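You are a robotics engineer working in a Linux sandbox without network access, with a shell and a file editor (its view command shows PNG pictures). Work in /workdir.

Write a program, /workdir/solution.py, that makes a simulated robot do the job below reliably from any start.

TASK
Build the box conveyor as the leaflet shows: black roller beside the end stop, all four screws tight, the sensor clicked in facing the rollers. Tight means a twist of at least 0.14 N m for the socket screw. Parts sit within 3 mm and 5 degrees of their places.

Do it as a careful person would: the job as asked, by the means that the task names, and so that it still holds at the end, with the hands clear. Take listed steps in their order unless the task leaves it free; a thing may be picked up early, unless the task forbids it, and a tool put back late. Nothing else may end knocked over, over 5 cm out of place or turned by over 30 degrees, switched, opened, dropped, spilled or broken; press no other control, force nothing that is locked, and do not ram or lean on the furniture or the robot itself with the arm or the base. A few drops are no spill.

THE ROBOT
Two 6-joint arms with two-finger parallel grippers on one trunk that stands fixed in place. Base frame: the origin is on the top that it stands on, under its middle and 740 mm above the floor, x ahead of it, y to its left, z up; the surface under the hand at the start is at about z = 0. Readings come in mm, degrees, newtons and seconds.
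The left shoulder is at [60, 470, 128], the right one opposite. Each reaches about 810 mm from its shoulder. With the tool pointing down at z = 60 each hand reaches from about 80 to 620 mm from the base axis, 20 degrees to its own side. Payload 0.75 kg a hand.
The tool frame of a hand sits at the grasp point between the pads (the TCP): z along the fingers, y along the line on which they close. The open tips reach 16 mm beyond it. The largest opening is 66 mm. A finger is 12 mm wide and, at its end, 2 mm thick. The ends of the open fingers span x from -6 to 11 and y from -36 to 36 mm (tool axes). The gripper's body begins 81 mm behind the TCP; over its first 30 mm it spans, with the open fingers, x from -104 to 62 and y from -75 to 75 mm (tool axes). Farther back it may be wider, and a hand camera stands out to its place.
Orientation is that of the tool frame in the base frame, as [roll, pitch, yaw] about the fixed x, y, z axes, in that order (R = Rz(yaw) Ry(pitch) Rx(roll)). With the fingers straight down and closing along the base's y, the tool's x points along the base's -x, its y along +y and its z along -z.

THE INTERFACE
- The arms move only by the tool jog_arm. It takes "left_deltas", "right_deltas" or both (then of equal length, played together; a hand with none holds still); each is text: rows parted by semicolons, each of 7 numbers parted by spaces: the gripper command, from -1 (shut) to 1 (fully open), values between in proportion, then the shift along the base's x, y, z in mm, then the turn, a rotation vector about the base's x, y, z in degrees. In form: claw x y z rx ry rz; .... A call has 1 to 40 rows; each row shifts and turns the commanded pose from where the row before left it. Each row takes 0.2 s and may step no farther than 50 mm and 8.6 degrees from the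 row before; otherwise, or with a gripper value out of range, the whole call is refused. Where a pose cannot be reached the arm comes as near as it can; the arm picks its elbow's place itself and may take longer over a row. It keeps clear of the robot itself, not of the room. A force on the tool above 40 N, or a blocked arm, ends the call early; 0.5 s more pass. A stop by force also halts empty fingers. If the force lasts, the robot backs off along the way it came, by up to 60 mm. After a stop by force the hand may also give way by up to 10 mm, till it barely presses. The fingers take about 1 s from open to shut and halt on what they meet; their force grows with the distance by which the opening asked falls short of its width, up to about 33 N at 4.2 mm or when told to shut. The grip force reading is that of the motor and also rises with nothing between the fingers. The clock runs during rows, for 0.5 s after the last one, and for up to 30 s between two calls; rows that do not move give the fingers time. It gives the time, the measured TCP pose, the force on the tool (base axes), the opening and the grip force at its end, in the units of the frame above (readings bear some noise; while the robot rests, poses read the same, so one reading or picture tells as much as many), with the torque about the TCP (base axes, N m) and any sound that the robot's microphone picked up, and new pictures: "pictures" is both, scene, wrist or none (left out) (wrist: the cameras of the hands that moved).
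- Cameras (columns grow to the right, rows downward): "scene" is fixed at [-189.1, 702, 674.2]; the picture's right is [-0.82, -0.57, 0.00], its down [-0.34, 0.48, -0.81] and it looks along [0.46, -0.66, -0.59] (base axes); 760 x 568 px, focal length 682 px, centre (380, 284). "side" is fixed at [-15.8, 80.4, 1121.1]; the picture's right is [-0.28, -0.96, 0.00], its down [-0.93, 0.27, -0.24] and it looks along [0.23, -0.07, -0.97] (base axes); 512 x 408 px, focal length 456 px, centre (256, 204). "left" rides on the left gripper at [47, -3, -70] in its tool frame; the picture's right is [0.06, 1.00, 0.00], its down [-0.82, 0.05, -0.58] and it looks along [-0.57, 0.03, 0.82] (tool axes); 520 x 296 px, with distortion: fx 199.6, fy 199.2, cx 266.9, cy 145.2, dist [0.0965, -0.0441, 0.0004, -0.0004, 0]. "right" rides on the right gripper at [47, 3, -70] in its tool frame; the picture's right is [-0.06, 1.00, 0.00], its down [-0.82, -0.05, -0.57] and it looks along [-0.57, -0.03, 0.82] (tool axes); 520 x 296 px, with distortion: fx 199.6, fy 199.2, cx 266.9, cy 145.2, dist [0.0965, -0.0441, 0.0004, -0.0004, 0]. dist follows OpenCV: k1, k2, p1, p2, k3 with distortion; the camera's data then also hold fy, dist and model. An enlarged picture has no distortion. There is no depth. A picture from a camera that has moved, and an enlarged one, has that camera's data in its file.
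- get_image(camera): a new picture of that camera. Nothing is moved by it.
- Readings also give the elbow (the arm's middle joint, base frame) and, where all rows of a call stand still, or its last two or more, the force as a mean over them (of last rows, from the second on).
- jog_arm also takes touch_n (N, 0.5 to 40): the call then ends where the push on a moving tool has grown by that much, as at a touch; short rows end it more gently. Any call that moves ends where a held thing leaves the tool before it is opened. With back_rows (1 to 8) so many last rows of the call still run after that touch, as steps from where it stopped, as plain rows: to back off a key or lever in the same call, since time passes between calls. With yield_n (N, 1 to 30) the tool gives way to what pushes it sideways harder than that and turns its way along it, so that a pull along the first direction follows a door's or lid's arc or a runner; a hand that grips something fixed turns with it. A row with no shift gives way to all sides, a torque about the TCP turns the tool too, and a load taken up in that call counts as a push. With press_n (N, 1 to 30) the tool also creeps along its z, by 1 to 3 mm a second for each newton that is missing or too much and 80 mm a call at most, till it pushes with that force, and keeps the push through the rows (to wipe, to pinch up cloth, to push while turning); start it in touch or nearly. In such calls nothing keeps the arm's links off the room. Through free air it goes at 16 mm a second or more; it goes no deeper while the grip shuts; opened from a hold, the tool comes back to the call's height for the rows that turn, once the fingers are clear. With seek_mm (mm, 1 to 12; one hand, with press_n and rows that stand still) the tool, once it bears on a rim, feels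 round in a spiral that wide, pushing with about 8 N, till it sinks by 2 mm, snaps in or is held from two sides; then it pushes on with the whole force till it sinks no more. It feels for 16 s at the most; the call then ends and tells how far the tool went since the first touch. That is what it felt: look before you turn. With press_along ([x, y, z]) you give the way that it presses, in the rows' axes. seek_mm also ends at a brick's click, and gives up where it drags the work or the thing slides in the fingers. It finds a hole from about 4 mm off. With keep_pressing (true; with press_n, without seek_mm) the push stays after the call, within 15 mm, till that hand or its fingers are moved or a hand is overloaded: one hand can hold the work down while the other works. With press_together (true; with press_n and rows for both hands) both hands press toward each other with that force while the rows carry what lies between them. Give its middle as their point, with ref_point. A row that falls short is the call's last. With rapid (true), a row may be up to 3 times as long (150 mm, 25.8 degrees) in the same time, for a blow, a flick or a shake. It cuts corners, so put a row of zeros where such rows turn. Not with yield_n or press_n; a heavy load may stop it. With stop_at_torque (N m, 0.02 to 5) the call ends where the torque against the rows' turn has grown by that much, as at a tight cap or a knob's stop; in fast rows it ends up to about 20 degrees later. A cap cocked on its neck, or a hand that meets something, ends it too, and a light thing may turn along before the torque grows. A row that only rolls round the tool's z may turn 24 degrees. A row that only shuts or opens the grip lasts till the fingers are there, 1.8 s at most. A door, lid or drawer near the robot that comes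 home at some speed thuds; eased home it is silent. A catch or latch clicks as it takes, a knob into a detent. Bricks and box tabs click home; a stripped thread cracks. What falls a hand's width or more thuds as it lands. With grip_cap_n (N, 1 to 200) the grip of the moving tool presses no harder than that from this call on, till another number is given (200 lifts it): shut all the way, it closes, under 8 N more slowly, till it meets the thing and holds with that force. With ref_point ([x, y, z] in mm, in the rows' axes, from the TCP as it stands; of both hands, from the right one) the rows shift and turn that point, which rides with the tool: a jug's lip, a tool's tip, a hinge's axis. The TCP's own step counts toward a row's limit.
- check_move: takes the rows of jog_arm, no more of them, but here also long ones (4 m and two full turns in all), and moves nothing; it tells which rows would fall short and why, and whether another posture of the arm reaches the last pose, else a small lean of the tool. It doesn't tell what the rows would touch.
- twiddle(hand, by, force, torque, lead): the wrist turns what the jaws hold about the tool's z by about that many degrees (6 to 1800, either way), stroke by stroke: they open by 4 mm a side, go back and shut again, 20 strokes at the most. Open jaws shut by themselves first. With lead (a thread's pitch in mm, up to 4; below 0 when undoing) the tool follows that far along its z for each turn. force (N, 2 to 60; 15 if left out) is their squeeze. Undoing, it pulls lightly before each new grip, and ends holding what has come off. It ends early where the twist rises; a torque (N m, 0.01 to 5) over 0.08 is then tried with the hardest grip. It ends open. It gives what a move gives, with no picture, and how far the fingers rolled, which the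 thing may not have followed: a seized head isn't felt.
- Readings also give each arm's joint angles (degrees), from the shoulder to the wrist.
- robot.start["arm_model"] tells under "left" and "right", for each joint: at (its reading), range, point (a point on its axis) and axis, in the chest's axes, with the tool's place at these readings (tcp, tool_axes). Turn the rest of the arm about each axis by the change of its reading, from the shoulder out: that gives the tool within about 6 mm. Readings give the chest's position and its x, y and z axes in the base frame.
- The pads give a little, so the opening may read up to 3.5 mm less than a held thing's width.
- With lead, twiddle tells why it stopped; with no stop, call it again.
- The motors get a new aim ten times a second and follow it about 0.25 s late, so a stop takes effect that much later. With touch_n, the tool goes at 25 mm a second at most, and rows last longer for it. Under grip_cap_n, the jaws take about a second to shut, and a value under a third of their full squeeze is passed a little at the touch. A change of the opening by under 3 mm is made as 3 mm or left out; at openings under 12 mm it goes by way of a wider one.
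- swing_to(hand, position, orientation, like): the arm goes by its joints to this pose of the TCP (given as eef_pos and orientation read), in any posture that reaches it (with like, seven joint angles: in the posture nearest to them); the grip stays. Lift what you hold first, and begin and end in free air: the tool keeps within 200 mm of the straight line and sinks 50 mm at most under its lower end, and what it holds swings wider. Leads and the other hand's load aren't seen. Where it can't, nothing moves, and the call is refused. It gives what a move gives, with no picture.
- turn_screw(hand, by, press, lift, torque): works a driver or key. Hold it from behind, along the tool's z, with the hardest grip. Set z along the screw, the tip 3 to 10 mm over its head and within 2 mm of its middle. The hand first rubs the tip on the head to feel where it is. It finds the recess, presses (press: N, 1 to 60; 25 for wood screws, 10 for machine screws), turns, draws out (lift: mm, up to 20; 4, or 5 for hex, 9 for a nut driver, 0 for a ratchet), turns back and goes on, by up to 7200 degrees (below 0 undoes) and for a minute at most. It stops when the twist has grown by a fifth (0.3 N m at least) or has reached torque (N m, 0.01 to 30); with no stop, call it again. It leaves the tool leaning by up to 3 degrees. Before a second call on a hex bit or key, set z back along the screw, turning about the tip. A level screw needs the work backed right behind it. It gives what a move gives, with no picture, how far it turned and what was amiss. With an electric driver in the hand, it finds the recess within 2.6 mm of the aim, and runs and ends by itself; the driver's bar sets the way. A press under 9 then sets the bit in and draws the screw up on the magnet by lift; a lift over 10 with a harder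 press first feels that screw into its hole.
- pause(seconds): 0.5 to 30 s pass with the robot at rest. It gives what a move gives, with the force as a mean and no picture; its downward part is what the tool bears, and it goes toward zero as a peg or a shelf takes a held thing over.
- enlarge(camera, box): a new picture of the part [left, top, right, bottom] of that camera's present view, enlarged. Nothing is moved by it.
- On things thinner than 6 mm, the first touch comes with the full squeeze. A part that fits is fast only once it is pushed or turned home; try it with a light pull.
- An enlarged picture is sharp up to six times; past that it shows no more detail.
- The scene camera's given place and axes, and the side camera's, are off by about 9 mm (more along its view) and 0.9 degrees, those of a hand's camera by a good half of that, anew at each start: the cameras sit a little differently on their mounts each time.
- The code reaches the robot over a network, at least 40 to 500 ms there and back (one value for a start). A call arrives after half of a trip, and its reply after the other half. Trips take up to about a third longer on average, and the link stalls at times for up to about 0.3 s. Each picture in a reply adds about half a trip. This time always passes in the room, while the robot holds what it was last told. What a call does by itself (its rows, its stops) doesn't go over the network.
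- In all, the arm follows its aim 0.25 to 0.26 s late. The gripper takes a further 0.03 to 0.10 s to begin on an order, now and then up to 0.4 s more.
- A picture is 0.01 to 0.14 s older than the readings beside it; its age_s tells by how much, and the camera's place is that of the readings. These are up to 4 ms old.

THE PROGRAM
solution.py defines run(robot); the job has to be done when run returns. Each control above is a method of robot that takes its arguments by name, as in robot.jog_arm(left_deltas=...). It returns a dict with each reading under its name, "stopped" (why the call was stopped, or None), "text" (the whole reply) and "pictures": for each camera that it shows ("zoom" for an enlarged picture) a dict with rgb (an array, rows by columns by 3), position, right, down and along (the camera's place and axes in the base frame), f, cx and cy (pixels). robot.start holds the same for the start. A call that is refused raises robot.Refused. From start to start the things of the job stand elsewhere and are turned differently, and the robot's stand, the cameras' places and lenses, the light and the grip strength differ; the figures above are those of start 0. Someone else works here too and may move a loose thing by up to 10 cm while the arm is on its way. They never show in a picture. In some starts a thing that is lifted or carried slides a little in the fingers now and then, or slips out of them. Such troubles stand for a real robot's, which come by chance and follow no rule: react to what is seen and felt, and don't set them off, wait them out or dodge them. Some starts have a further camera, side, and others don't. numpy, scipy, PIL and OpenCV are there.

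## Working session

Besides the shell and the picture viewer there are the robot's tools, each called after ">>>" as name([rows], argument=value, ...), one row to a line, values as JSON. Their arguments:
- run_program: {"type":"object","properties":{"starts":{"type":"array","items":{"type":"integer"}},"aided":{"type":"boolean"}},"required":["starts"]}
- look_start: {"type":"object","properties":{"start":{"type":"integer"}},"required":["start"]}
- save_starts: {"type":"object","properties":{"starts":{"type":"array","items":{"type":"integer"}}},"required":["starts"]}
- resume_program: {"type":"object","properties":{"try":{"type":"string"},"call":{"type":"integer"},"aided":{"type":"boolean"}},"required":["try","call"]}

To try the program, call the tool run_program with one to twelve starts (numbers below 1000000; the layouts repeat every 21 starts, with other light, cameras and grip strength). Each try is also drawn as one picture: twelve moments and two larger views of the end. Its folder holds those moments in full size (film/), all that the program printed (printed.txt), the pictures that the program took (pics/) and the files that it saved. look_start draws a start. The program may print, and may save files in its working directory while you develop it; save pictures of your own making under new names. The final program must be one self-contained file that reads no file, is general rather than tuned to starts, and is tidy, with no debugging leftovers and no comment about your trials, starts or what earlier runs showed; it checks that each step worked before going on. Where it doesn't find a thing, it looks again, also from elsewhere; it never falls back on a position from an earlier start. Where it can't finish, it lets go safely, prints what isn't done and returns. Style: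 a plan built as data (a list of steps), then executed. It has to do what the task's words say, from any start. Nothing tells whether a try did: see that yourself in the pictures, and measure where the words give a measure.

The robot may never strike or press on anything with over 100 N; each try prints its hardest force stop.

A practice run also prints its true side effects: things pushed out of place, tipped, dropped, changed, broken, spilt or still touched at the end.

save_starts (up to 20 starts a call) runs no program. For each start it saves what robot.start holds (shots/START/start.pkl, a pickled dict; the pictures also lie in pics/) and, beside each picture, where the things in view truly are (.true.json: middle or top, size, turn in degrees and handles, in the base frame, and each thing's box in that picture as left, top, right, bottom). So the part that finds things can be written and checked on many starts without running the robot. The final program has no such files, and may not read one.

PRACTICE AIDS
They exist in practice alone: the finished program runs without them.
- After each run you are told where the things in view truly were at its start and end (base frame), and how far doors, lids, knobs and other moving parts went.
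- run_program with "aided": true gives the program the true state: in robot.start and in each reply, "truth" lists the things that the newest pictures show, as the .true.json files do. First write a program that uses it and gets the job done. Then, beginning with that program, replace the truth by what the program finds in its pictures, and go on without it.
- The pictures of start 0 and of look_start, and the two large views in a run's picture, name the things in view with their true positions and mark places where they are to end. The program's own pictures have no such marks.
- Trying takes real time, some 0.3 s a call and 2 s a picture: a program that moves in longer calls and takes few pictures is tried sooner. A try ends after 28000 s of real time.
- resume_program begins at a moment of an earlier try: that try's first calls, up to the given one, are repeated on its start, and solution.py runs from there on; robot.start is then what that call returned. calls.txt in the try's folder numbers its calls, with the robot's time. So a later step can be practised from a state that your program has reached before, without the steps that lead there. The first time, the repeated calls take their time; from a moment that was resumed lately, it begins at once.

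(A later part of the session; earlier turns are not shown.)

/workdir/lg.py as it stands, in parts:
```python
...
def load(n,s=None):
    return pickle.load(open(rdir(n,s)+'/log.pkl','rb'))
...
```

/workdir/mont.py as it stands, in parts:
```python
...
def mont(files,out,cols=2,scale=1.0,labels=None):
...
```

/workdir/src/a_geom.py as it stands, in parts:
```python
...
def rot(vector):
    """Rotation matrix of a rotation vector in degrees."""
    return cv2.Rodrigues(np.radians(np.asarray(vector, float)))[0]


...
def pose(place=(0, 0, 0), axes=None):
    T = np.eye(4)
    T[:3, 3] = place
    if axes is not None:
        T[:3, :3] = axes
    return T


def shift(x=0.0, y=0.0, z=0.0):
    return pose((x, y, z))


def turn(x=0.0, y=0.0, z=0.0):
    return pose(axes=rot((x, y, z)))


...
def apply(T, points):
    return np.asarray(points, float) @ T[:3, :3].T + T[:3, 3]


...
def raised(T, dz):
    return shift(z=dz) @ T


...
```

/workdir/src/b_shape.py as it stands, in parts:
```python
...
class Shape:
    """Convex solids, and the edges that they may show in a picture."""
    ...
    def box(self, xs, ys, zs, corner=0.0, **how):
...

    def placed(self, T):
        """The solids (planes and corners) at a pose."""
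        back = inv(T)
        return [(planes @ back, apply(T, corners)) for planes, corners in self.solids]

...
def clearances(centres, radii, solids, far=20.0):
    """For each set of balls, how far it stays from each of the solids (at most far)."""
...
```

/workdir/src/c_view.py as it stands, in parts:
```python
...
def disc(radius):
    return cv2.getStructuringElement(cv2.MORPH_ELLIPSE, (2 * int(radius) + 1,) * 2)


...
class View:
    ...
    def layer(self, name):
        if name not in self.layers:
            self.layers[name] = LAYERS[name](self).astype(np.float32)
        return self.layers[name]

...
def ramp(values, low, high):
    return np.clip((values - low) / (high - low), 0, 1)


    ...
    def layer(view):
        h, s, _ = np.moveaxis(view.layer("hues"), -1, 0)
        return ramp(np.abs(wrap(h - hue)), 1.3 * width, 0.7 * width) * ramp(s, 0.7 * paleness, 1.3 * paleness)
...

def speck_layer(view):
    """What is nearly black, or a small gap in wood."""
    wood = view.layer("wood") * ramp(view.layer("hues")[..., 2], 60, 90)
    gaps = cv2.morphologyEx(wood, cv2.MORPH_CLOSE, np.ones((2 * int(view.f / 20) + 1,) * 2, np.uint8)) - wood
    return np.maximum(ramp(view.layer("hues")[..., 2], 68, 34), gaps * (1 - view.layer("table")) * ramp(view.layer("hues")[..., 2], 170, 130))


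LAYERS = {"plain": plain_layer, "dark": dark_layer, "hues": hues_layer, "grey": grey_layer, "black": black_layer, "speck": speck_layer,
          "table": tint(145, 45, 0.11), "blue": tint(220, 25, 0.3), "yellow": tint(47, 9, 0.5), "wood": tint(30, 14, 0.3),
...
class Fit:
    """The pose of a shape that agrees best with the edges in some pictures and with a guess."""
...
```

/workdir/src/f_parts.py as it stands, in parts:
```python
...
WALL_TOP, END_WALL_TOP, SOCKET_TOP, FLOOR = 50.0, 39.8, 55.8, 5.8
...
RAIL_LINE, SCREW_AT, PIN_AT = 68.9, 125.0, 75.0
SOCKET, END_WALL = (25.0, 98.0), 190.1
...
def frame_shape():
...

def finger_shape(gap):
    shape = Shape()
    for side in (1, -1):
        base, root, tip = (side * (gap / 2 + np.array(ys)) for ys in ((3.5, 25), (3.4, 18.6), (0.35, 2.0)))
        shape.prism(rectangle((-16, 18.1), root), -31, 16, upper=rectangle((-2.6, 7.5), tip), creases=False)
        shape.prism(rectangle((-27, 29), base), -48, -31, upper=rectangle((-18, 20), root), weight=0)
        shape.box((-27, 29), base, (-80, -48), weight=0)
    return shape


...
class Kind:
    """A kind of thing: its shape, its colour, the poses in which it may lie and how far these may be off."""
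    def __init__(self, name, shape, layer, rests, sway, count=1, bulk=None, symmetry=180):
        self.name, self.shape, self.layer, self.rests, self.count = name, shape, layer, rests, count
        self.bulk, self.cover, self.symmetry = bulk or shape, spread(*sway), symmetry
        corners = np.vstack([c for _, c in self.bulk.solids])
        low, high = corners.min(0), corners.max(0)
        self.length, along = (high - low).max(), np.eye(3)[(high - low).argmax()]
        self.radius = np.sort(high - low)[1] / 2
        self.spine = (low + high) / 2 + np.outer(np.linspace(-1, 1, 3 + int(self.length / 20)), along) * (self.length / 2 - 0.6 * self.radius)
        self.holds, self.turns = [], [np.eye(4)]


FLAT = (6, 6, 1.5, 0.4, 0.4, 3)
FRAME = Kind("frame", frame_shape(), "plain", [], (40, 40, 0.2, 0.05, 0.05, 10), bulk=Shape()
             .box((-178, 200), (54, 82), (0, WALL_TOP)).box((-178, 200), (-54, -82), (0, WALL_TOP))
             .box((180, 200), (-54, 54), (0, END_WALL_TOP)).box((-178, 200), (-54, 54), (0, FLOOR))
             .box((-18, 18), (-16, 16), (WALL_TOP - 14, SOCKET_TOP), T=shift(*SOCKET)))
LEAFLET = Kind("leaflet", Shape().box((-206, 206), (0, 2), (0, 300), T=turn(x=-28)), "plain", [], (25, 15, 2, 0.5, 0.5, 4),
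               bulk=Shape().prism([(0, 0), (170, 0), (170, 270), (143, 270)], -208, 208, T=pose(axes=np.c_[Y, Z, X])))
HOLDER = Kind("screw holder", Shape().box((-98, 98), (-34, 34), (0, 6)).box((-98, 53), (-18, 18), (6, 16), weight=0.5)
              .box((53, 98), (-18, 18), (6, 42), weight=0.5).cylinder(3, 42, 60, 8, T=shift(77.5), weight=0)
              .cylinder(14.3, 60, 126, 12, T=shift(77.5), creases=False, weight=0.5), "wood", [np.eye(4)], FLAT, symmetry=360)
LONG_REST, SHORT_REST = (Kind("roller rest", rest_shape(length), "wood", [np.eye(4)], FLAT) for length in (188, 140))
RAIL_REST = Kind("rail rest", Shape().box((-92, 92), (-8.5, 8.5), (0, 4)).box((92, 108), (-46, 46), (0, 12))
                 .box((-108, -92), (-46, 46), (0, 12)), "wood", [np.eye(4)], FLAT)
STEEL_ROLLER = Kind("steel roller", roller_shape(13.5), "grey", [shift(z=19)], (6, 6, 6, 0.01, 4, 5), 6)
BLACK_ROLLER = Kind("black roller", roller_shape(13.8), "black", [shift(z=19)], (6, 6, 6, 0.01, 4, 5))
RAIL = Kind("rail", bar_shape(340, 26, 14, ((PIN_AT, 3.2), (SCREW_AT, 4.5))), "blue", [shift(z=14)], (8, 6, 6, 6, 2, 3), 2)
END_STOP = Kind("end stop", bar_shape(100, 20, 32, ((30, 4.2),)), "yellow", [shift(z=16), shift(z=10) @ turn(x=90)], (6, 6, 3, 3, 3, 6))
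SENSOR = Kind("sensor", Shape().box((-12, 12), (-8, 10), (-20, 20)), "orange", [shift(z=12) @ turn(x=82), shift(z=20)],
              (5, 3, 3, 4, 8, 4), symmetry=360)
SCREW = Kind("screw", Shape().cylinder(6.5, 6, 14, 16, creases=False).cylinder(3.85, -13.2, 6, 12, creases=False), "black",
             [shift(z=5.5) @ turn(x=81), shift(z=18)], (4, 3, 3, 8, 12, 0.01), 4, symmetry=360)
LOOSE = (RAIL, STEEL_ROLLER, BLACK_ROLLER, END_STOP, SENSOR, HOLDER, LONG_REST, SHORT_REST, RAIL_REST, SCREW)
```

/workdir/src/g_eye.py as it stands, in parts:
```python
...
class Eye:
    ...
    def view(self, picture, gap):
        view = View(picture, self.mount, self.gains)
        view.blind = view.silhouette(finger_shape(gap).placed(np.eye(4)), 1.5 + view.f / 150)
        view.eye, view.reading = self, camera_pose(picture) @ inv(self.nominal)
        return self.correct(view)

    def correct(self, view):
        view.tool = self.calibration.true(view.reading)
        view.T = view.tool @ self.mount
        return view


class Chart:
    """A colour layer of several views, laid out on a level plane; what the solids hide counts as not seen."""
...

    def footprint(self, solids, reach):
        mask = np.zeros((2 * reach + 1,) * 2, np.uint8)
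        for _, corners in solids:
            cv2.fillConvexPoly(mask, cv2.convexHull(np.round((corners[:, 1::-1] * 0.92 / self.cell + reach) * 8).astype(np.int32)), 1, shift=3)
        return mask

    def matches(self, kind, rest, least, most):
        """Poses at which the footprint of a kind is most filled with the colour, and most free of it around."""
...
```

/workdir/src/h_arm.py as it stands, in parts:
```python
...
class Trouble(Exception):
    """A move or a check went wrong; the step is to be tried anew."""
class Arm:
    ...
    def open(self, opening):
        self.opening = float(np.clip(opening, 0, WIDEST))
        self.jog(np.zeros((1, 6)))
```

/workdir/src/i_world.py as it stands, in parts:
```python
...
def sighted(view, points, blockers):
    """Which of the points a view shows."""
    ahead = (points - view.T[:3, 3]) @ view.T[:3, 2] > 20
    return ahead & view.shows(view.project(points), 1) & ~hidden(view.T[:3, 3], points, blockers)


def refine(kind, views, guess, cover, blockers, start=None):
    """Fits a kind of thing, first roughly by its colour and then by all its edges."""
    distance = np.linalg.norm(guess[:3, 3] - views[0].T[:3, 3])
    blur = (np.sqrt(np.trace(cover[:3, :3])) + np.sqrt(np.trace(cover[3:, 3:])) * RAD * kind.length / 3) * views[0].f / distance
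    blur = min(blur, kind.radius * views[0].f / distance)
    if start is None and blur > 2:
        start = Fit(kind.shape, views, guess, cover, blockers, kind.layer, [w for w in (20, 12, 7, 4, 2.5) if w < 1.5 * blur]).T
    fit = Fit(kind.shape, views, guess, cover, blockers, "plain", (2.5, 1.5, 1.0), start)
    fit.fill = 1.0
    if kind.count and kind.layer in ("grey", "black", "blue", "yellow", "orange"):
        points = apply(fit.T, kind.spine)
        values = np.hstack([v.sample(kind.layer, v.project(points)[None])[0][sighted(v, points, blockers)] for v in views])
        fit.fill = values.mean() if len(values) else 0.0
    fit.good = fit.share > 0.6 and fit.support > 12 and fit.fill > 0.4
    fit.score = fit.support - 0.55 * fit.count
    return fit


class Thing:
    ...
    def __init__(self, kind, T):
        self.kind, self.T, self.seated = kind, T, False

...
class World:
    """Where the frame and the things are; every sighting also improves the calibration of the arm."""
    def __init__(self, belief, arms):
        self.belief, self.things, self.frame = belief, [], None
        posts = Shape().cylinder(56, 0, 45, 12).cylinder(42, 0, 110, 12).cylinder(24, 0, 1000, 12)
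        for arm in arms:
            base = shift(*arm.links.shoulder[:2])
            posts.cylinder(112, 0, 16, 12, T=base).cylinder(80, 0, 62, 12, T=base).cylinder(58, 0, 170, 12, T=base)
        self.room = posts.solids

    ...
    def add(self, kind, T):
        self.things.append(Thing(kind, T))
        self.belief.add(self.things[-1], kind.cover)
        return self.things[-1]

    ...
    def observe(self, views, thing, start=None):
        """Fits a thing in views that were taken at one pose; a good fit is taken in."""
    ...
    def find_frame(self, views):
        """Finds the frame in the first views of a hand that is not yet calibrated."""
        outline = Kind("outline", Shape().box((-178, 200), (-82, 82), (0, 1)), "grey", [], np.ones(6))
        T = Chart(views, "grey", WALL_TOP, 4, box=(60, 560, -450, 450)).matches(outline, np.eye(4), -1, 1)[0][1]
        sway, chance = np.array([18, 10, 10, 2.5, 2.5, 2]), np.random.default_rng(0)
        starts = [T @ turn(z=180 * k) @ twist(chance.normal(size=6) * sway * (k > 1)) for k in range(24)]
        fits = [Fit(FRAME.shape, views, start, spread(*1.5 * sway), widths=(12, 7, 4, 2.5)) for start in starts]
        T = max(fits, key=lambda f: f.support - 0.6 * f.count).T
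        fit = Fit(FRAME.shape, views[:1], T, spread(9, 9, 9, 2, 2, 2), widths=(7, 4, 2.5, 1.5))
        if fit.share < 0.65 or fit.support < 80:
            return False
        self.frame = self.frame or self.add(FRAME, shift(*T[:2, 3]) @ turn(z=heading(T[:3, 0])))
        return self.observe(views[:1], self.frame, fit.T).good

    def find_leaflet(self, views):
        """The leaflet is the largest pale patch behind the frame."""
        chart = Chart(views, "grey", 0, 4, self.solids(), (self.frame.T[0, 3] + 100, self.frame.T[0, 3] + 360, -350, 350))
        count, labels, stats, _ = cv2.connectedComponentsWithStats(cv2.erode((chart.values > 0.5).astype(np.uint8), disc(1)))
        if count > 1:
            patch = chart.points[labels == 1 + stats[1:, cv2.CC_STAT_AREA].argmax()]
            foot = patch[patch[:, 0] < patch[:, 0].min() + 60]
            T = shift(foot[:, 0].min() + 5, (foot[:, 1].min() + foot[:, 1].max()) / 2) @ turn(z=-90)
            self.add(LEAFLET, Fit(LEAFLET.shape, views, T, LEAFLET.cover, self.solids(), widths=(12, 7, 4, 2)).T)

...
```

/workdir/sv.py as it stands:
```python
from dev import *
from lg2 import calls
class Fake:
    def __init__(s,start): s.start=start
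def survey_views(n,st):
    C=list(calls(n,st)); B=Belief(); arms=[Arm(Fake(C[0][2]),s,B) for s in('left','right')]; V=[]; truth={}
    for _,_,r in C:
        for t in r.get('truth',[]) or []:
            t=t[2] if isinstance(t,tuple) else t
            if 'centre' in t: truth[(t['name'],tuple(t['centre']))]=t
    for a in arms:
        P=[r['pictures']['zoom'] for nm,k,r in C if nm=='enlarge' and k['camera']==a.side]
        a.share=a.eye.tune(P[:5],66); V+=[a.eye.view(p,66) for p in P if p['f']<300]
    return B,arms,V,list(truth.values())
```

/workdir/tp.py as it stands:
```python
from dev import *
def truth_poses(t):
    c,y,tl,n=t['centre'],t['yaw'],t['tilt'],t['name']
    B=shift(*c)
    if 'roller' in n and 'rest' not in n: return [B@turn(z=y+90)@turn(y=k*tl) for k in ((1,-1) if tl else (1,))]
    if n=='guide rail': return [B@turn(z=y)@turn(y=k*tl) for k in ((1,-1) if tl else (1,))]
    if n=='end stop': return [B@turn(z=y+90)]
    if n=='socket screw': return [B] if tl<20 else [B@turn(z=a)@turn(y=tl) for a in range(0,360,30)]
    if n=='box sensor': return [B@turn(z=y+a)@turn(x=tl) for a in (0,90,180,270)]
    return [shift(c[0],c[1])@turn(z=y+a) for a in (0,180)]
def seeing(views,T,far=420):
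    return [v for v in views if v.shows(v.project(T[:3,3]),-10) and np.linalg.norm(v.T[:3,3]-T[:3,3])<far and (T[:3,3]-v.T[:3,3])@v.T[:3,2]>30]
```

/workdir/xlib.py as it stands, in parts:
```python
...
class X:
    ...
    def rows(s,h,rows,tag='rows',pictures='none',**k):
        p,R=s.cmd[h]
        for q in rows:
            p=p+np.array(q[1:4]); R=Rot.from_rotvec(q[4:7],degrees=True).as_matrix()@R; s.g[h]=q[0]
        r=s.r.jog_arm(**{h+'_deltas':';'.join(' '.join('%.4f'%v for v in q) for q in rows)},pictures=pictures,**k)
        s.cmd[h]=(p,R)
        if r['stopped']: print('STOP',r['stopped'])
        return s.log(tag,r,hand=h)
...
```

View /workdir/v/a.png

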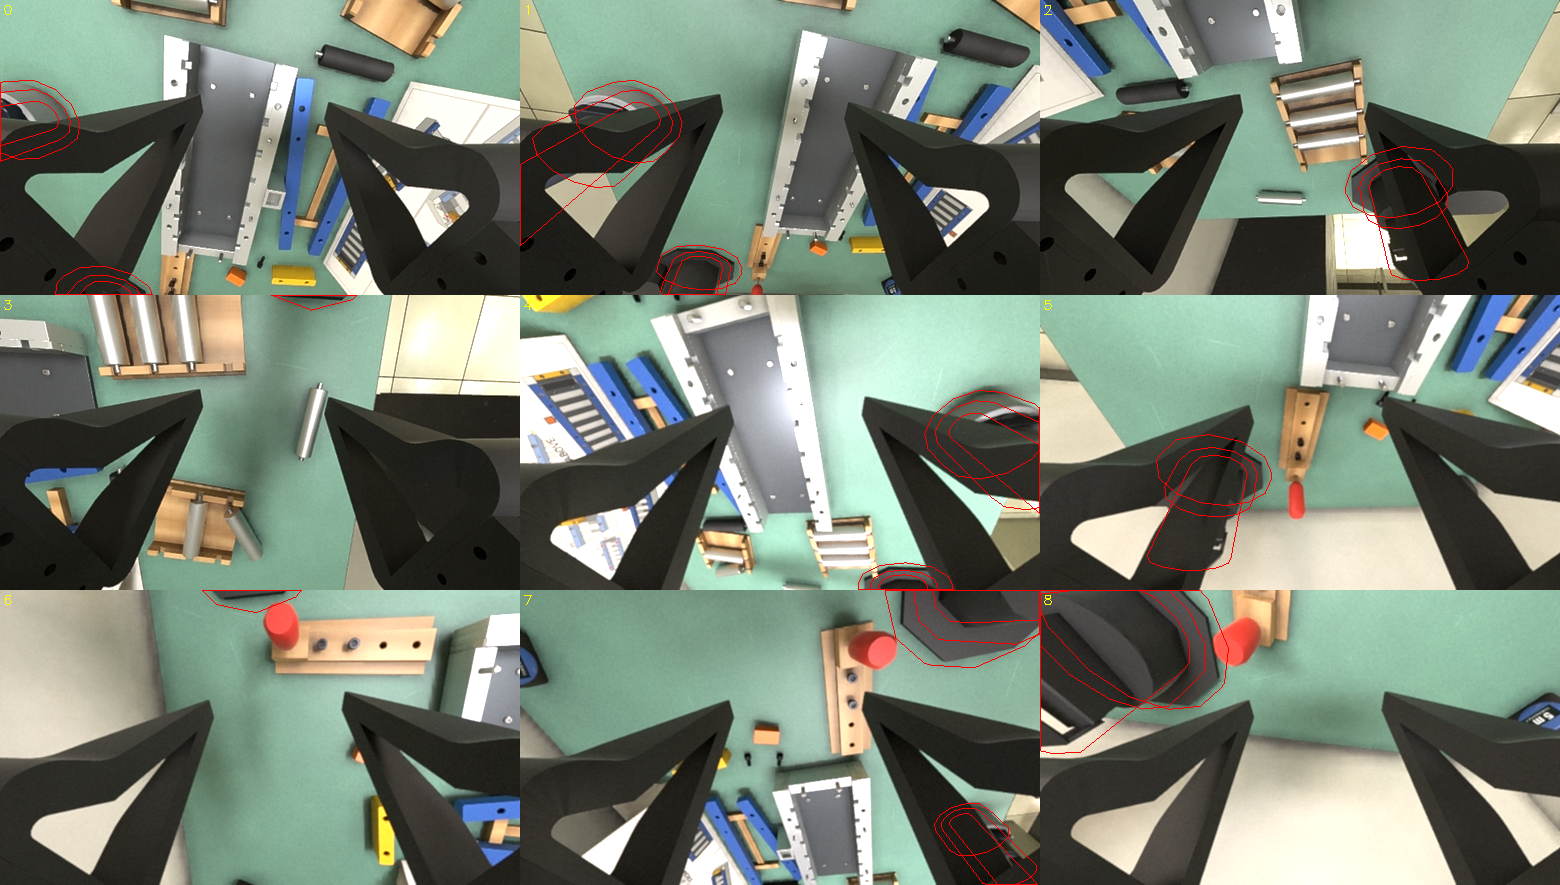

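```bash
cd /workdir && python3 - <<'E'
p='src/b_shape.py'; s=open(p).read()
s=s.replace('''    def placed(self, T):
''','''    def join(self, other, T):
        """Takes in another shape at a pose."""
        self.solids += other.placed(T)
        for row in other.rows:
            self.rows.append(np.r_[apply(T, row[:6].reshape(2, 3)).ravel(), (row[6:12].reshape(2, 3) @ T[:3, :3].T).ravel(), row[12:]])
        return self

    def placed(self, T):
''')
open(p,'w').write(s)

p='src/g_eye.py'; s=open(p).read()
s=s.replace('''    def footprint(self, solids, reach):''','''    def cells(self, points):
        return np.round((np.asarray(points)[..., 1::-1] - self.points[0, 0, 1::-1]) / self.cell).astype(np.int32)

    def confine(self, outline, solids):
        """Clears the colour outside an outline and under the solids."""
        mask = cv2.fillConvexPoly(np.zeros(self.seen.shape, np.uint8), self.cells(outline), 1)
        for _, corners in solids:
            cv2.fillConvexPoly(mask, cv2.convexHull(self.cells(corners)), 0)
        mask = cv2.erode(mask, disc(8 / self.cell)) > 0
        self.values, self.seen = self.values * mask, self.seen | ~mask
        return self

    def footprint(self, solids, reach):''')
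open(p,'w').write(s)

p='src/f_parts.py'; s=open(p).read()
a=s.index('FRAME = Kind'); b=s.index('LEAFLET = ')
s=s[:a]+s[b:]
s=s.replace('''def finger_shape(gap):''','''def frame_kind():
    bulk = Shape().box((-178, 200), (54, 82), (0, WALL_TOP)).box((-178, 200), (-54, -82), (0, WALL_TOP))
    bulk.box((180, 200), (-54, 54), (0, END_WALL_TOP)).box((-178, 200), (-54, 54), (0, FLOOR))
    bulk.box((-18, 18), (-16, 16), (WALL_TOP - 14, SOCKET_TOP), T=shift(*SOCKET))
    for k, side in product((1, -1), (1, -1)):
        bulk.box((-3, 3), (-3, 3), (0, WALL_TOP + 8.5), T=shift(k * PIN_AT, side * RAIL_LINE))
    bulk.box((-4, 4), (-34, 34), (0, END_WALL_TOP + 17), T=shift(END_WALL))
    return Kind("frame", frame_shape(), "plain", [], (40, 40, 0.2, 0.05, 0.05, 10), bulk=bulk)


def finger_shape(gap):''')
s=s.replace('[shift(z=16), shift(z=10) @ turn(x=90)]','[shift(z=16)]')
s=s.replace('creases=False), "black",\n             [shift(z=5.5)','creases=False), "speck",\n             [shift(z=5.5)')
s=s.replace('LOOSE = (RAIL, STEEL_ROLLER, BLACK_ROLLER, END_STOP, SENSOR, HOLDER, LONG_REST, SHORT_REST, RAIL_REST, SCREW)',
 'LARGE = (RAIL, STEEL_ROLLER, BLACK_ROLLER, END_STOP, SENSOR, HOLDER, RAIL_REST, LONG_REST, SHORT_REST)')
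open(p,'w').write(s)

p='src/i_world.py'; s=open(p).read()
s=s.replace('''    if kind.count and kind.layer in ("grey", "black", "blue", "yellow", "orange"):''','''    if kind.layer not in ("plain", "wood"):''')
s=s.replace("fits = [Fit(FRAME.shape, views, start,","frame = frame_kind()\n        fits = [Fit(frame.shape, views, start,").replace("Fit(FRAME.shape","Fit(frame.shape").replace("self.add(FRAME,","self.add(frame,")
a=s.index('    def find_leaflet')
s=s[:a]+'''    def find_room(self, views):
        """Finds the table top, the wall along its right edge, and the leaflet: the largest pale patch behind the frame."""
        top = Chart(views, "table", 0, 4).largest_patch()
        self.top = cv2.convexHull(top[:, :2].astype(np.float32))[:, 0]
        edge = max(top[np.abs(top[:, 0] - x) < 60, 1].min() for x in (320, 440))
        self.room += Shape().box((-400, 900), (edge - 100, edge), (0, 1000)).solids
        x = self.frame.T[0, 3]
        patch = Chart(views, "grey", 0, 4, self.solids(), (x + 100, x + 360, -350, 350)).largest_patch()
        foot = patch[patch[:, 0] < patch[:, 0].min() + 60]
        T = shift(foot[:, 0].min() + 5, (foot[:, 1].min() + foot[:, 1].max()) / 2) @ turn(z=-90)
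        self.room += LEAFLET.bulk.placed(Fit(LEAFLET.shape, views, T, LEAFLET.cover, self.solids(), widths=(12, 7, 4, 2)).T)

    def of(self, kind):
        return [thing for thing in self.things if thing.kind is kind]

    def missing(self, kind):
        return kind.count - len(self.of(kind)) - sum(seated is kind for seated, _ in self.seated)

    def search(self, views, kind):
        """Adds the things of a kind that the views show and that are not known yet."""
        leads, fits, solids = [], [], self.solids()
        for rest in kind.rests if self.missing(kind) else ():
            level = 0.8 * kind.bulk.placed(rest)[0][1][:, 2].max() + 1
            chart = Chart(views, kind.layer, level, 2 if kind.length < 60 else 4, solids).confine(self.top, self.room)
            leads += chart.matches(kind, rest, 0.2, self.missing(kind) + 4)
        for match, T in leads:
            near = sorted(views, key=lambda v: np.linalg.norm(v.T[:3, 3] - T[:3, 3]))
            near = [v for v in near if sighted(v, apply(raised(T, 10), kind.spine), solids).mean() > 0.2][:5]
            for guess in kind.lookalikes(T) if near else ():
                fit = refine(kind, near, guess, kind.cover, solids)
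                fit.match = match
                fits.append(fit)
        for fit in sorted(fits, key=lambda f: -(f.share - 0.5) * f.fill * f.match):
            others = [s for thing in self.things if kind.length < 60 or thing.kind.layer == kind.layer for s in thing.kind.bulk.placed(thing.T)]
            taken = clearances(apply(fit.T, kind.spine)[None], 0.0, others).min(initial=20) < (-2 if kind.layer != "wood" else 8)
            ok = fit.good and self.missing(kind) and not taken
            self.log.append((kind.name, fit, ok))
            if ok:
                self.add(kind, fit.T)
'''
s=s.replace("self.belief, self.things, self.frame = belief, [], None","self.belief, self.things, self.seated, self.frame, self.top = belief, [], [], None, None")
s=s.replace("self.kind, self.T, self.seated = kind, T, False","self.kind, self.T = kind, T")
open(p,'w').write(s)

p='src/g_eye.py'; s=open(p).read()
s=s.replace('''    def cells(self, points):''','''    def largest_patch(self):
        count, labels, stats, _ = cv2.connectedComponentsWithStats(cv2.erode((self.values > 0.5).astype(np.uint8), disc(1)))
        if count < 2:
            raise Trouble("the table or the leaflet is not in sight")
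        return self.points[labels == 1 + stats[1:, cv2.CC_STAT_AREA].argmax()]

    def cells(self, points):''')
open(p,'w').write(s)
p='src/f_parts.py'; s=open(p).read()
s=s.replace('''        self.holds, self.turns = [], [np.eye(4)]
''','''        self.holds, self.turns = [], [np.eye(4)]

    def lookalikes(self, T):
        """The poses that have about the same footprint as this one."""
        angles = {"screw holder": (0, 180), "roller rest": (0, 90), "sensor": (0, 90, 180, 270), "screw": (0, 180)}.get(self.name, (0,))
        return [pose(T[:3, 3], rot(angle * Z) @ T[:3, :3]) for angle in angles]
''')
open(p,'w').write(s)
E
cat > su.py <<'E'
from sv import *
from tp import truth_poses
def setup(st,n=11):
    B,arms,V,truth=survey_views(n,st); W=World(B,arms); W.log=[]
    for a in arms:
        vs=[v for v in V if v.eye is a.eye]
        assert W.find_frame([vs[2],vs[0],vs[4]])
        for k in (4,3,0,1,5,7,8,9,6): W.observe([vs[k]],W.frame)
    for v in V: v.eye.correct(v)
    return W,arms,V,truth
NAME={'brake roller':'black roller','guide rail':'rail','socket screw':'screw','box sensor':'sensor'}
def detect(st):
    W,arms,V,truth=setup(st); W.find_room(V)
    for kind in LARGE: W.search(V,kind)
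    for v in V:
        for t in W.things[1:]:
            p=apply(raised(t.T,10),t.kind.spine)
            if np.linalg.norm(t.T[:3,3]-v.T[:3,3])<400 and sighted(v,p,W.solids([t])).mean()>0.5: W.observe([v],t)
    for v in V: v.eye.correct(v)
    for kind in LARGE+(SCREW,): W.search(V,kind)
    return W,arms,V,truth
if __name__=='__main__':
  import sys
  for st in map(int,sys.argv[1:]):
    t0=time.time(); W,arms,V,truth=detect(st); print('--',st,'%.1fs'%(time.time()-t0),'missing',[k.name for k in LARGE+(SCREW,) if W.missing(k)],end=''); last=None
    for name,f,ok in W.log:
        T=[t for t in truth if NAME.get(t['name'],t['name'])==name]; d=min([np.linalg.norm(f.T[:2,3]-t['centre'][:2]) for t in T]+[999])
        if ok or (f.good and d>15 and name=='screw'):
            print('' if name==last else '\n  '+name[:10],'%s%.0f(%.2f %.2f %.2f)'%('+' if ok else '-',d,f.match,f.share,f.fill),end=''); last=name
    print()
    out=[]
    im=np.ascontiguousarray(np.clip(np.dstack([Chart([v for v in V if v.layers.update({'c':v.rgb[...,k].copy()}) is None],'c',10,2).values for k in (2,1,0)]),0,255).astype(np.uint8))
    for _,c in W.solids(): cv2.polylines(im,[cv2.convexHull(np.round((c[:,1::-1]-(-720,20))/2*8).astype(np.int32))],True,(0,0,255),1,shift=3)
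    cv2.imwrite('v/d%d.png'%st,im[::-1,::-1])
    for v in V: v.layers={}
    pickle.dump(([(t.kind.name,t.kind.length,t.T) for t in W.things],W.room,W.top,[a.calibration.x for a in arms]),open('w%d.pkl'%st,'wb'))
E
(python3 su.py 0 3 4 5 > o1.txt &  python3 su.py 9 10 12 13 > o2.txt; wait); cat o1.txt o2.txt | grep -v "^  rail +\|steel\|end stop"; python3 mont.py v/a.png 2 1 v/d{0,3,4,5,9,10,12,13}.png
```

```text
-- 0 23.2s missing []
  black roll +7(0.79 0.82 0.92)
  sensor +4(0.70 0.80 0.88)
  screw hold +999(0.80 0.82 1.00)
  rail rest +5(0.33 0.85 1.00)
  roller res +452(0.23 0.60 1.00) +276(0.21 0.68 1.00)
  screw +2(0.72 0.85 0.86) +2(0.45 0.85 0.92) +369(0.58 0.75 0.91) +390(0.66 0.69 0.89) -549(0.40 0.71 0.93) -366(0.58 0.64 0.91) -550(0.40 0.68 0.89) -17(0.39 0.80 0.49) -400(0.43 0.69 0.48) -15(0.37 0.63 0.73) -15(0.37 0.63 0.73) -399(0.43 0.67 0.47) -547(0.41 0.62 0.64) -547(0.41 0.62 0.64) -354(0.54 0.62 0.49) -354(0.54 0.62 0.49) -366(0.48 0.62 0.46) -366(0.48 0.62 0.46)
-- 3 20.1s missing []
  black roll +5(0.63 0.82 0.93)
  sensor +7(0.45 0.84 0.75)
  screw hold +7(0.65 0.80 1.00)
  rail rest +7(0.46 0.86 1.00)
  roller res +4(0.38 0.84 1.00) +301(0.54 0.82 1.00)
  screw +7(0.28 0.85 0.88) +547(0.28 0.74 0.98) +324(0.46 0.65 0.87) -547(0.28 0.72 0.96) +346(0.58 0.61 0.91) -536(0.41 0.61 0.45) -536(0.41 0.61 0.45)
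-- 4 20.8s missing ['roller rest', 'screw']
  black roll +3(0.69 0.71 0.91)
  sensor +3(0.75 0.84 0.95)
  screw hold +999(0.78 0.83 1.00)
  rail rest +3(0.32 0.85 1.00)
  roller res +219(0.39 0.83 1.00)
  screw +363(0.71 0.74 0.98) +5(0.50 0.85 0.78) +4(0.34 0.86 0.90)
-- 5 20.7s missing ['screw']
  black roll +4(0.74 0.77 0.92)
  sensor +4(0.75 0.86 0.93)
  screw hold +4(0.75 0.80 1.00)
  rail rest +999(0.28 0.83 1.00)
  roller res +3(0.27 0.84 1.00) +4(0.36 0.83 1.00)
  screw +387(0.63 0.73 0.87) -385(0.63 0.67 0.78) +394(0.26 0.68 0.86) +391(0.26 0.63 0.53)
-- 9 22.0s missing ['roller rest']
  black roll +8(0.65 0.81 0.94)
  sensor +5(0.57 0.86 0.85)
  screw hold +999(0.78 0.83 1.00)
  rail rest +999(0.47 0.87 1.00)
  roller res +8(0.36 0.85 1.00)
  screw +411(0.67 0.77 0.99) +5(0.34 0.87 0.87) +407(0.67 0.68 0.84) +5(0.32 0.87 0.78) -410(0.44 0.67 0.70) -410(0.44 0.67 0.70) -585(0.34 0.71 0.73) -567(0.30 0.69 0.86) -583(0.34 0.71 0.68) -340(0.25 0.74 0.71) -566(0.30 0.68 0.78) -519(0.26 0.71 0.75) -602(0.48 0.66 0.50) -602(0.48 0.66 0.50) -521(0.26 0.69 0.71) -339(0.25 0.66 0.72)
-- 10 21.6s missing []
  black roll +2(0.56 0.80 0.93)
  sensor +3(0.74 0.83 0.87)
  screw hold +999(0.64 0.81 1.00)
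  rail rest +999(0.29 0.86 1.00)
  roller res +1(0.46 0.85 1.00) +2(0.49 0.85 1.00)
  screw +477(0.67 0.70 0.98) +4(0.53 0.69 0.92) -475(0.67 0.63 0.94) +7(0.53 0.64 0.99) +20(0.32 0.62 0.86)
-- 12 21.0s missing []
  black roll +2(0.66 0.74 0.88)
  sensor +3(0.56 0.85 0.77)
  screw hold +999(0.70 0.80 1.00)
  rail rest +999(0.50 0.87 1.00)
  roller res +2(0.38 0.85 1.00) +188(0.34 0.83 1.00)
  screw +358(0.68 0.75 0.98) +710(0.58 0.69 0.94) -710(0.58 0.69 0.94) -359(0.68 0.64 0.90) +667(0.44 0.72 0.61) -667(0.44 0.72 0.61) +292(0.34 0.73 0.62) -595(0.28 0.65 0.93) -592(0.28 0.67 0.76) -480(0.22 0.68 0.72) -481(0.22 0.66 0.72)
-- 13 20.9s missing []
  black roll +12(0.67 0.67 0.90)
  sensor +8(0.65 0.82 0.82)
  screw hold +999(0.71 0.81 1.00)
  rail rest +999(0.31 0.84 1.00)
  roller res +171(0.34 0.76 1.00) +165(0.29 0.82 1.00)
  screw +6(0.43 0.85 0.82) +475(0.68 0.65 0.99) +66(0.43 0.70 0.81) +164(0.38 0.71 0.64) -62(0.43 0.61 0.86) -164(0.38 0.62 0.64)
```

View /workdir/v/a.png

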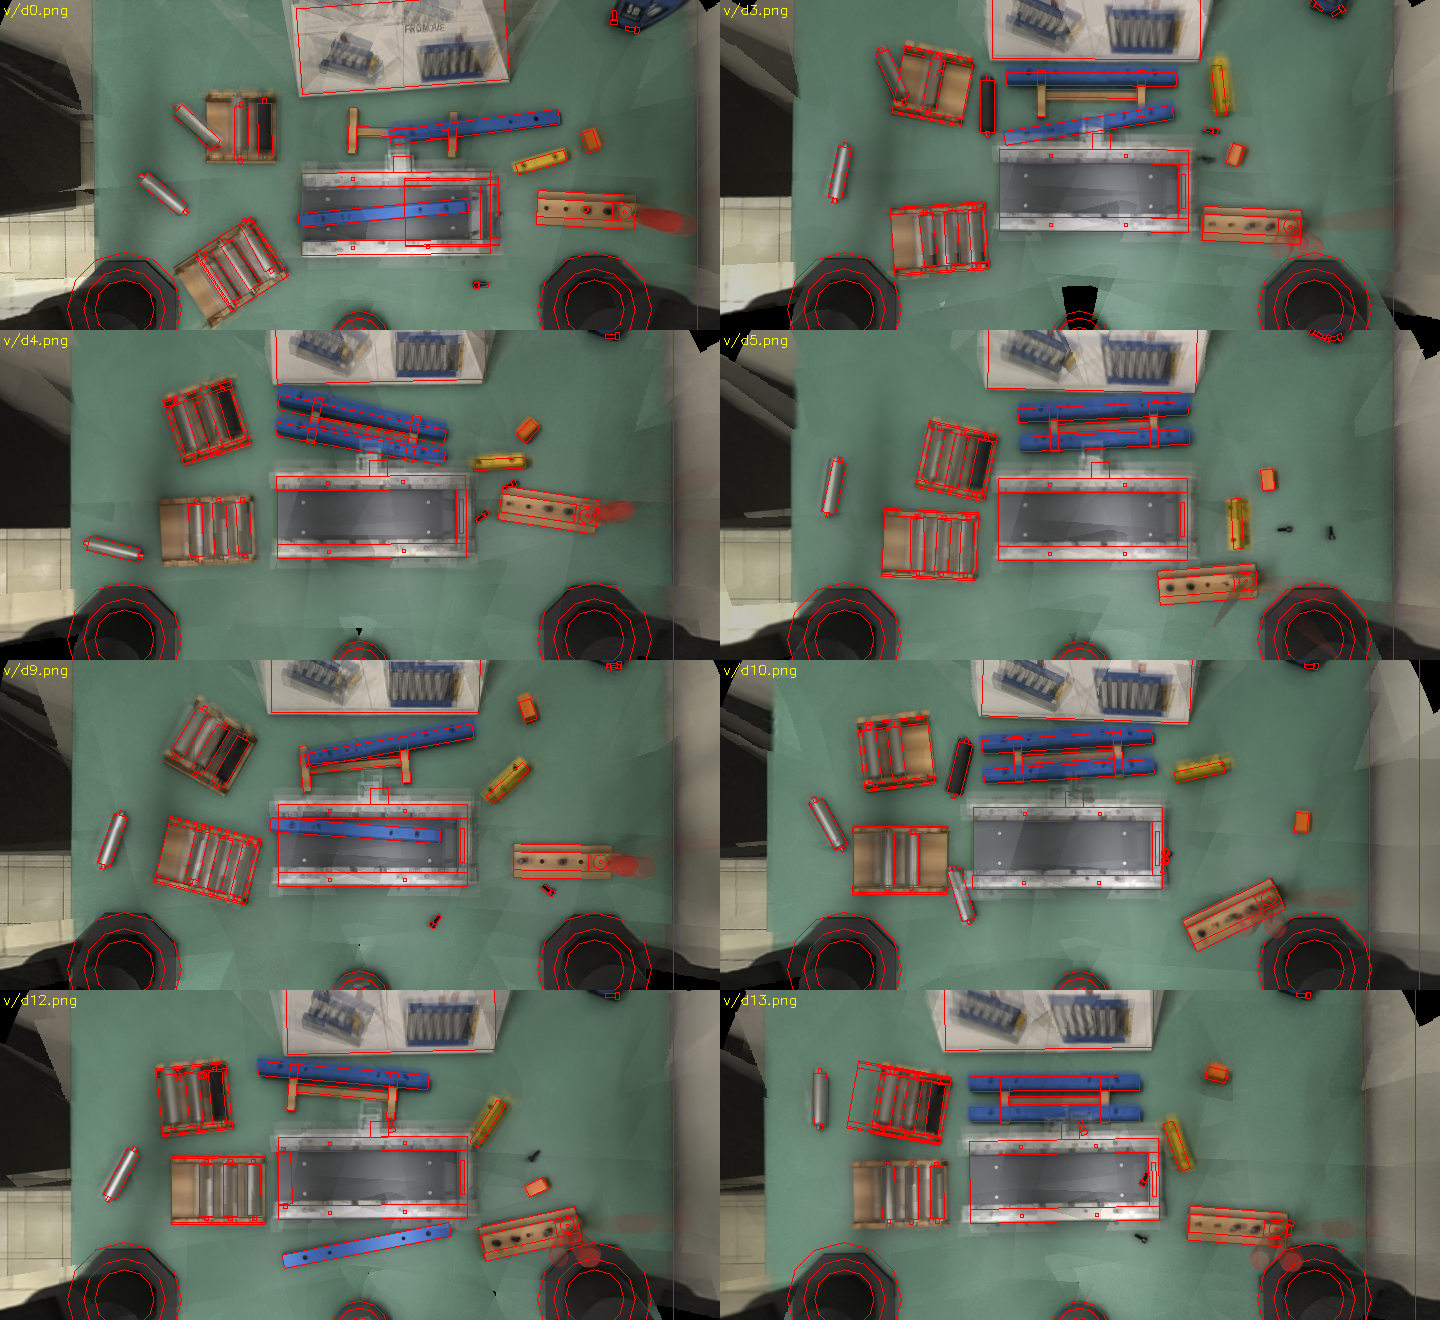

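```bash
cd /workdir && cat > t.py <<'E'
from su import *
import sys
out=[]
for st in map(int,sys.argv[1:]):
    B,arms,V,truth=survey_views(11,st); things,room,top,xs=pickle.load(open('w%d.pkl'%st,'rb'))
    for a,x in zip(arms,xs): a.calibration.x=x; a.calibration.x[40:]=0
    for v in V: v.eye.correct(v)
    K={(k.name,k.length):k for k in LARGE+(frame_kind(),)}
    solids=room+[s for n,l,T in things if n!='screw' for s in K[n,l].bulk.placed(T)]
    S=[t for t in truth if t['name']=='socket screw']
    for t in S:
        c=np.array(t['centre']); box=(c[0]-30,c[0]+30,c[1]-30,c[1]+30)
        for z in ((6,) if c[2]<15 else (28,)):
            out.append((Chart(V,'speck',z,1,solids,box).values*255).astype(np.uint8))
            vs=[v for v in sorted(V,key=lambda v:np.linalg.norm(v.T[:3,3]-c)) if sighted(v,c[None]+Z*12,solids)[0]][:4]
            for v in vs: out.append((Chart([v],'speck',z,1,solids,box).values*255).astype(np.uint8))
            out+=[np.zeros((60,60),np.uint8)]*(4-len(vs))
mont([np.dstack([cv2.copyMakeBorder(o,1,1,1,1,cv2.BORDER_CONSTANT,value=100)]*3) for o in out],'v/a.png',20,1.2,['']*len(out))
E
python3 t.py 0 3 4 5 9 10 12 13
```

```text
(no output)
```

View /workdir/v/a.png

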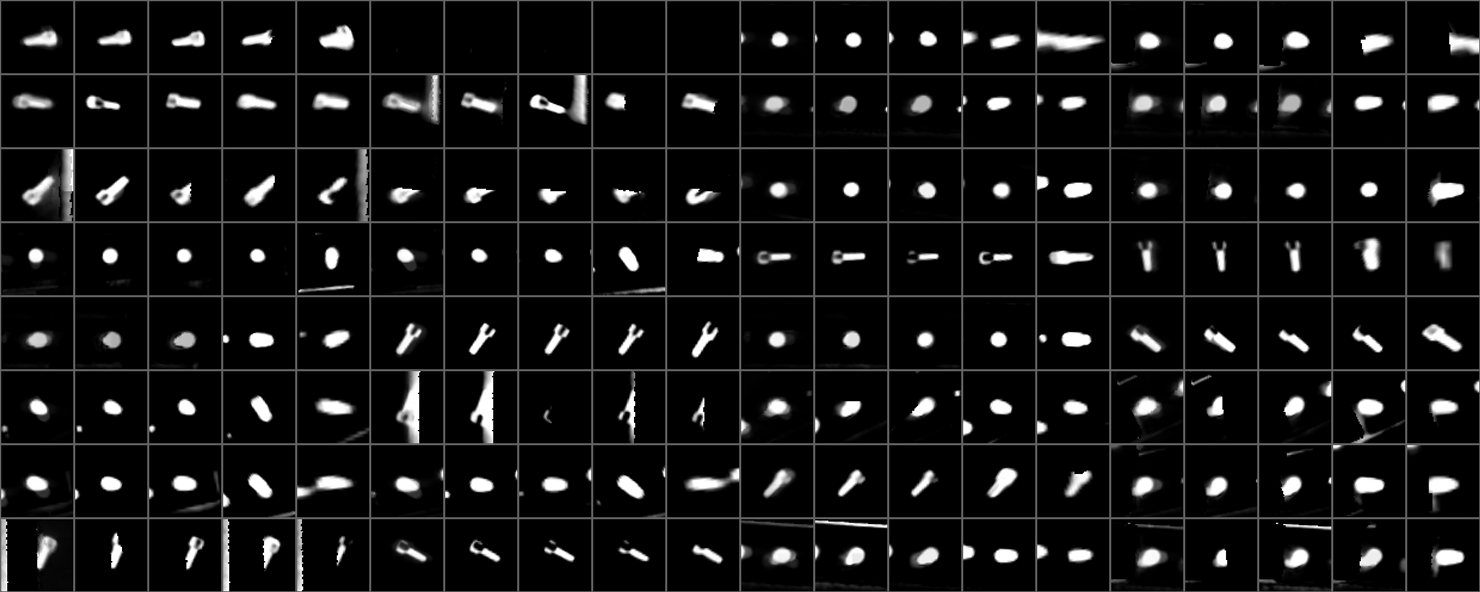

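```bash
cd /workdir && python3 - <<'E'
p='src/c_view.py'; s=open(p).read()
a=s.index('def speck_layer'); b=s.index('LAYERS = {')
s=s[:a]+'''def closed(values, radius):
    return cv2.morphologyEx(values, cv2.MORPH_CLOSE, np.ones((2 * int(radius) + 1,) * 2, np.uint8))


def speck_layer(view):
    """What is nearly black, a glint on that, or a small gap in wood."""
    v, dull = view.layer("hues")[..., 2], 1 - view.layer("table")
    wood, black = view.layer("wood") * ramp(v, 60, 90), ramp(v, 68, 34)
    gaps = np.maximum(closed(wood, view.f / 20) - wood, closed(black, view.f / 60))
    return np.maximum(black, gaps * dull * ramp(v, 190, 150))


'''+s[b:]
open(p,'w').write(s)
p='src/i_world.py'; s=open(p).read()
s=s.replace("cv2.convexHull(top[:, :2].astype(np.float32))[:, 0]","cv2.convexHull(top[top[:, 0] < 610, :2].astype(np.float32))[:, 0]")
open(p,'w').write(s)
E
cat > t.py <<'E'
from su import *
import sys
def quick(st):
    B,arms,V,truth=survey_views(11,st); things,room,top,xs=pickle.load(open('w%d.pkl'%st,'rb'))
    for a,x in zip(arms,xs): a.calibration.x=x; a.calibration.x[40:]=0
    for v in V: v.eye.correct(v)
    K={(k.name,k.length):k for k in LARGE+(frame_kind(),)}
    W=World(B,arms); W.room=room; W.top=np.minimum(top,(610,9999)); W.log=[]
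    for n,l,T in things:
        if n not in('screw','roller rest'): W.add(K[n,l],T)
    W.frame=W.things[0]
    return W,arms,V,truth
if __name__=='__main__':
  for st in map(int,sys.argv[1:]):
    W,arms,V,truth=quick(st)
    W.search(V,SCREW); print('--',st,end=' ')
    for name,f,ok in W.log:
        d=min(np.linalg.norm(f.T[:3,3]-t['centre']) for t in truth if t['name']=='socket screw')
        if ok or d<12: print('%s%s%.0f(%.2f %.2f %.2f %d)'%('+' if ok else '-','U' if f.T[2,2]>.7 else 'L',d,f.match,f.share,f.fill,f.support),end=' ')
    print()
E
python3 t.py 0 3 4 5 9 10 12 13
```

```text
-- 0 -U4(0.82 0.86 0.97 28) -U4(0.82 0.86 0.97 28) -U3(0.73 0.85 0.87 25) -U3(0.73 0.85 0.87 25) +L3(0.63 0.84 1.00 25) +L2(0.46 0.85 0.94 56) -L2(0.63 0.73 1.00 21) +L548(0.40 0.70 0.95 29) +L550(0.40 0.69 0.94 23) -L3(0.46 0.68 0.86 44) 
-- 3 -U9(0.61 0.85 0.92 31) -U9(0.61 0.85 0.92 31) -U8(0.58 0.87 0.88 34) -U8(0.58 0.87 0.88 34) +L7(0.30 0.85 0.96 53) +L7(0.27 0.82 0.97 50) +L547(0.36 0.70 0.99 22) +L586(0.41 0.68 0.78 26) -L7(0.27 0.64 0.87 40) -L9(0.30 0.62 0.80 36) 
-- 4 -U5(0.69 0.85 0.99 37) -U5(0.69 0.85 0.99 37) -U5(0.73 0.82 1.00 36) -U5(0.73 0.82 1.00 36) +L6(0.55 0.85 0.91 59) +L4(0.41 0.86 0.98 46) +U634(0.56 0.74 0.88 32) +L604(0.59 0.70 0.94 21) -L4(0.55 0.70 0.95 50) -L4(0.41 0.71 0.93 37) 
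-- 5 -U6(0.67 0.87 1.00 44) -U6(0.67 0.87 1.00 44) -U6(0.66 0.85 0.99 37) -U6(0.66 0.85 0.99 37) +L3(0.23 0.84 0.87 67) +L490(0.25 0.70 0.75 25) +L525(0.29 0.67 0.70 19) -L5(0.23 0.69 0.67 54) +L78(0.24 0.63 0.71 19) 
-- 9 -U5(0.74 0.86 0.98 37) -U5(0.74 0.86 0.98 37) -U5(0.58 0.87 0.88 36) -U5(0.58 0.87 0.88 36) +L5(0.40 0.87 0.99 82) +L5(0.36 0.88 0.90 67) -L4(0.40 0.75 0.98 70) -L4(0.36 0.72 0.93 53) +L602(0.33 0.74 0.82 15) +L584(0.34 0.71 0.77 23) 
-- 10 -U3(0.75 0.87 1.00 34) -U3(0.75 0.87 1.00 34) -U3(0.75 0.86 1.00 30) -U3(0.75 0.86 1.00 30) -U1(0.75 0.87 0.97 34) -U1(0.75 0.87 0.97 34) +L1(0.53 0.74 0.91 48) -L5(0.53 0.69 0.92 40) +L627(0.47 0.70 0.93 25) +L626(0.47 0.65 0.88 25) +L589(0.38 0.71 0.73 37) 
-- 12 -U4(0.78 0.84 0.96 35) -U4(0.78 0.84 0.96 35) -U3(0.77 0.86 0.89 33) -U3(0.77 0.86 0.89 33) -U3(0.78 0.86 0.88 35) -U3(0.78 0.86 0.88 35) +U711(0.58 0.68 0.92 32) +L703(0.44 0.71 0.82 30) +L673(0.41 0.74 0.79 20) +L705(0.44 0.67 0.93 28) 
-- 13 -U5(0.77 0.86 0.99 33) -U5(0.77 0.86 0.99 33) -U5(0.73 0.87 0.97 36) -U5(0.73 0.87 0.97 36) +L6(0.47 0.85 0.88 61) -L7(0.47 0.78 0.86 41) +L66(0.44 0.70 0.81 21) +L63(0.44 0.66 0.81 15) +L535(0.42 0.67 0.76 24) 
```

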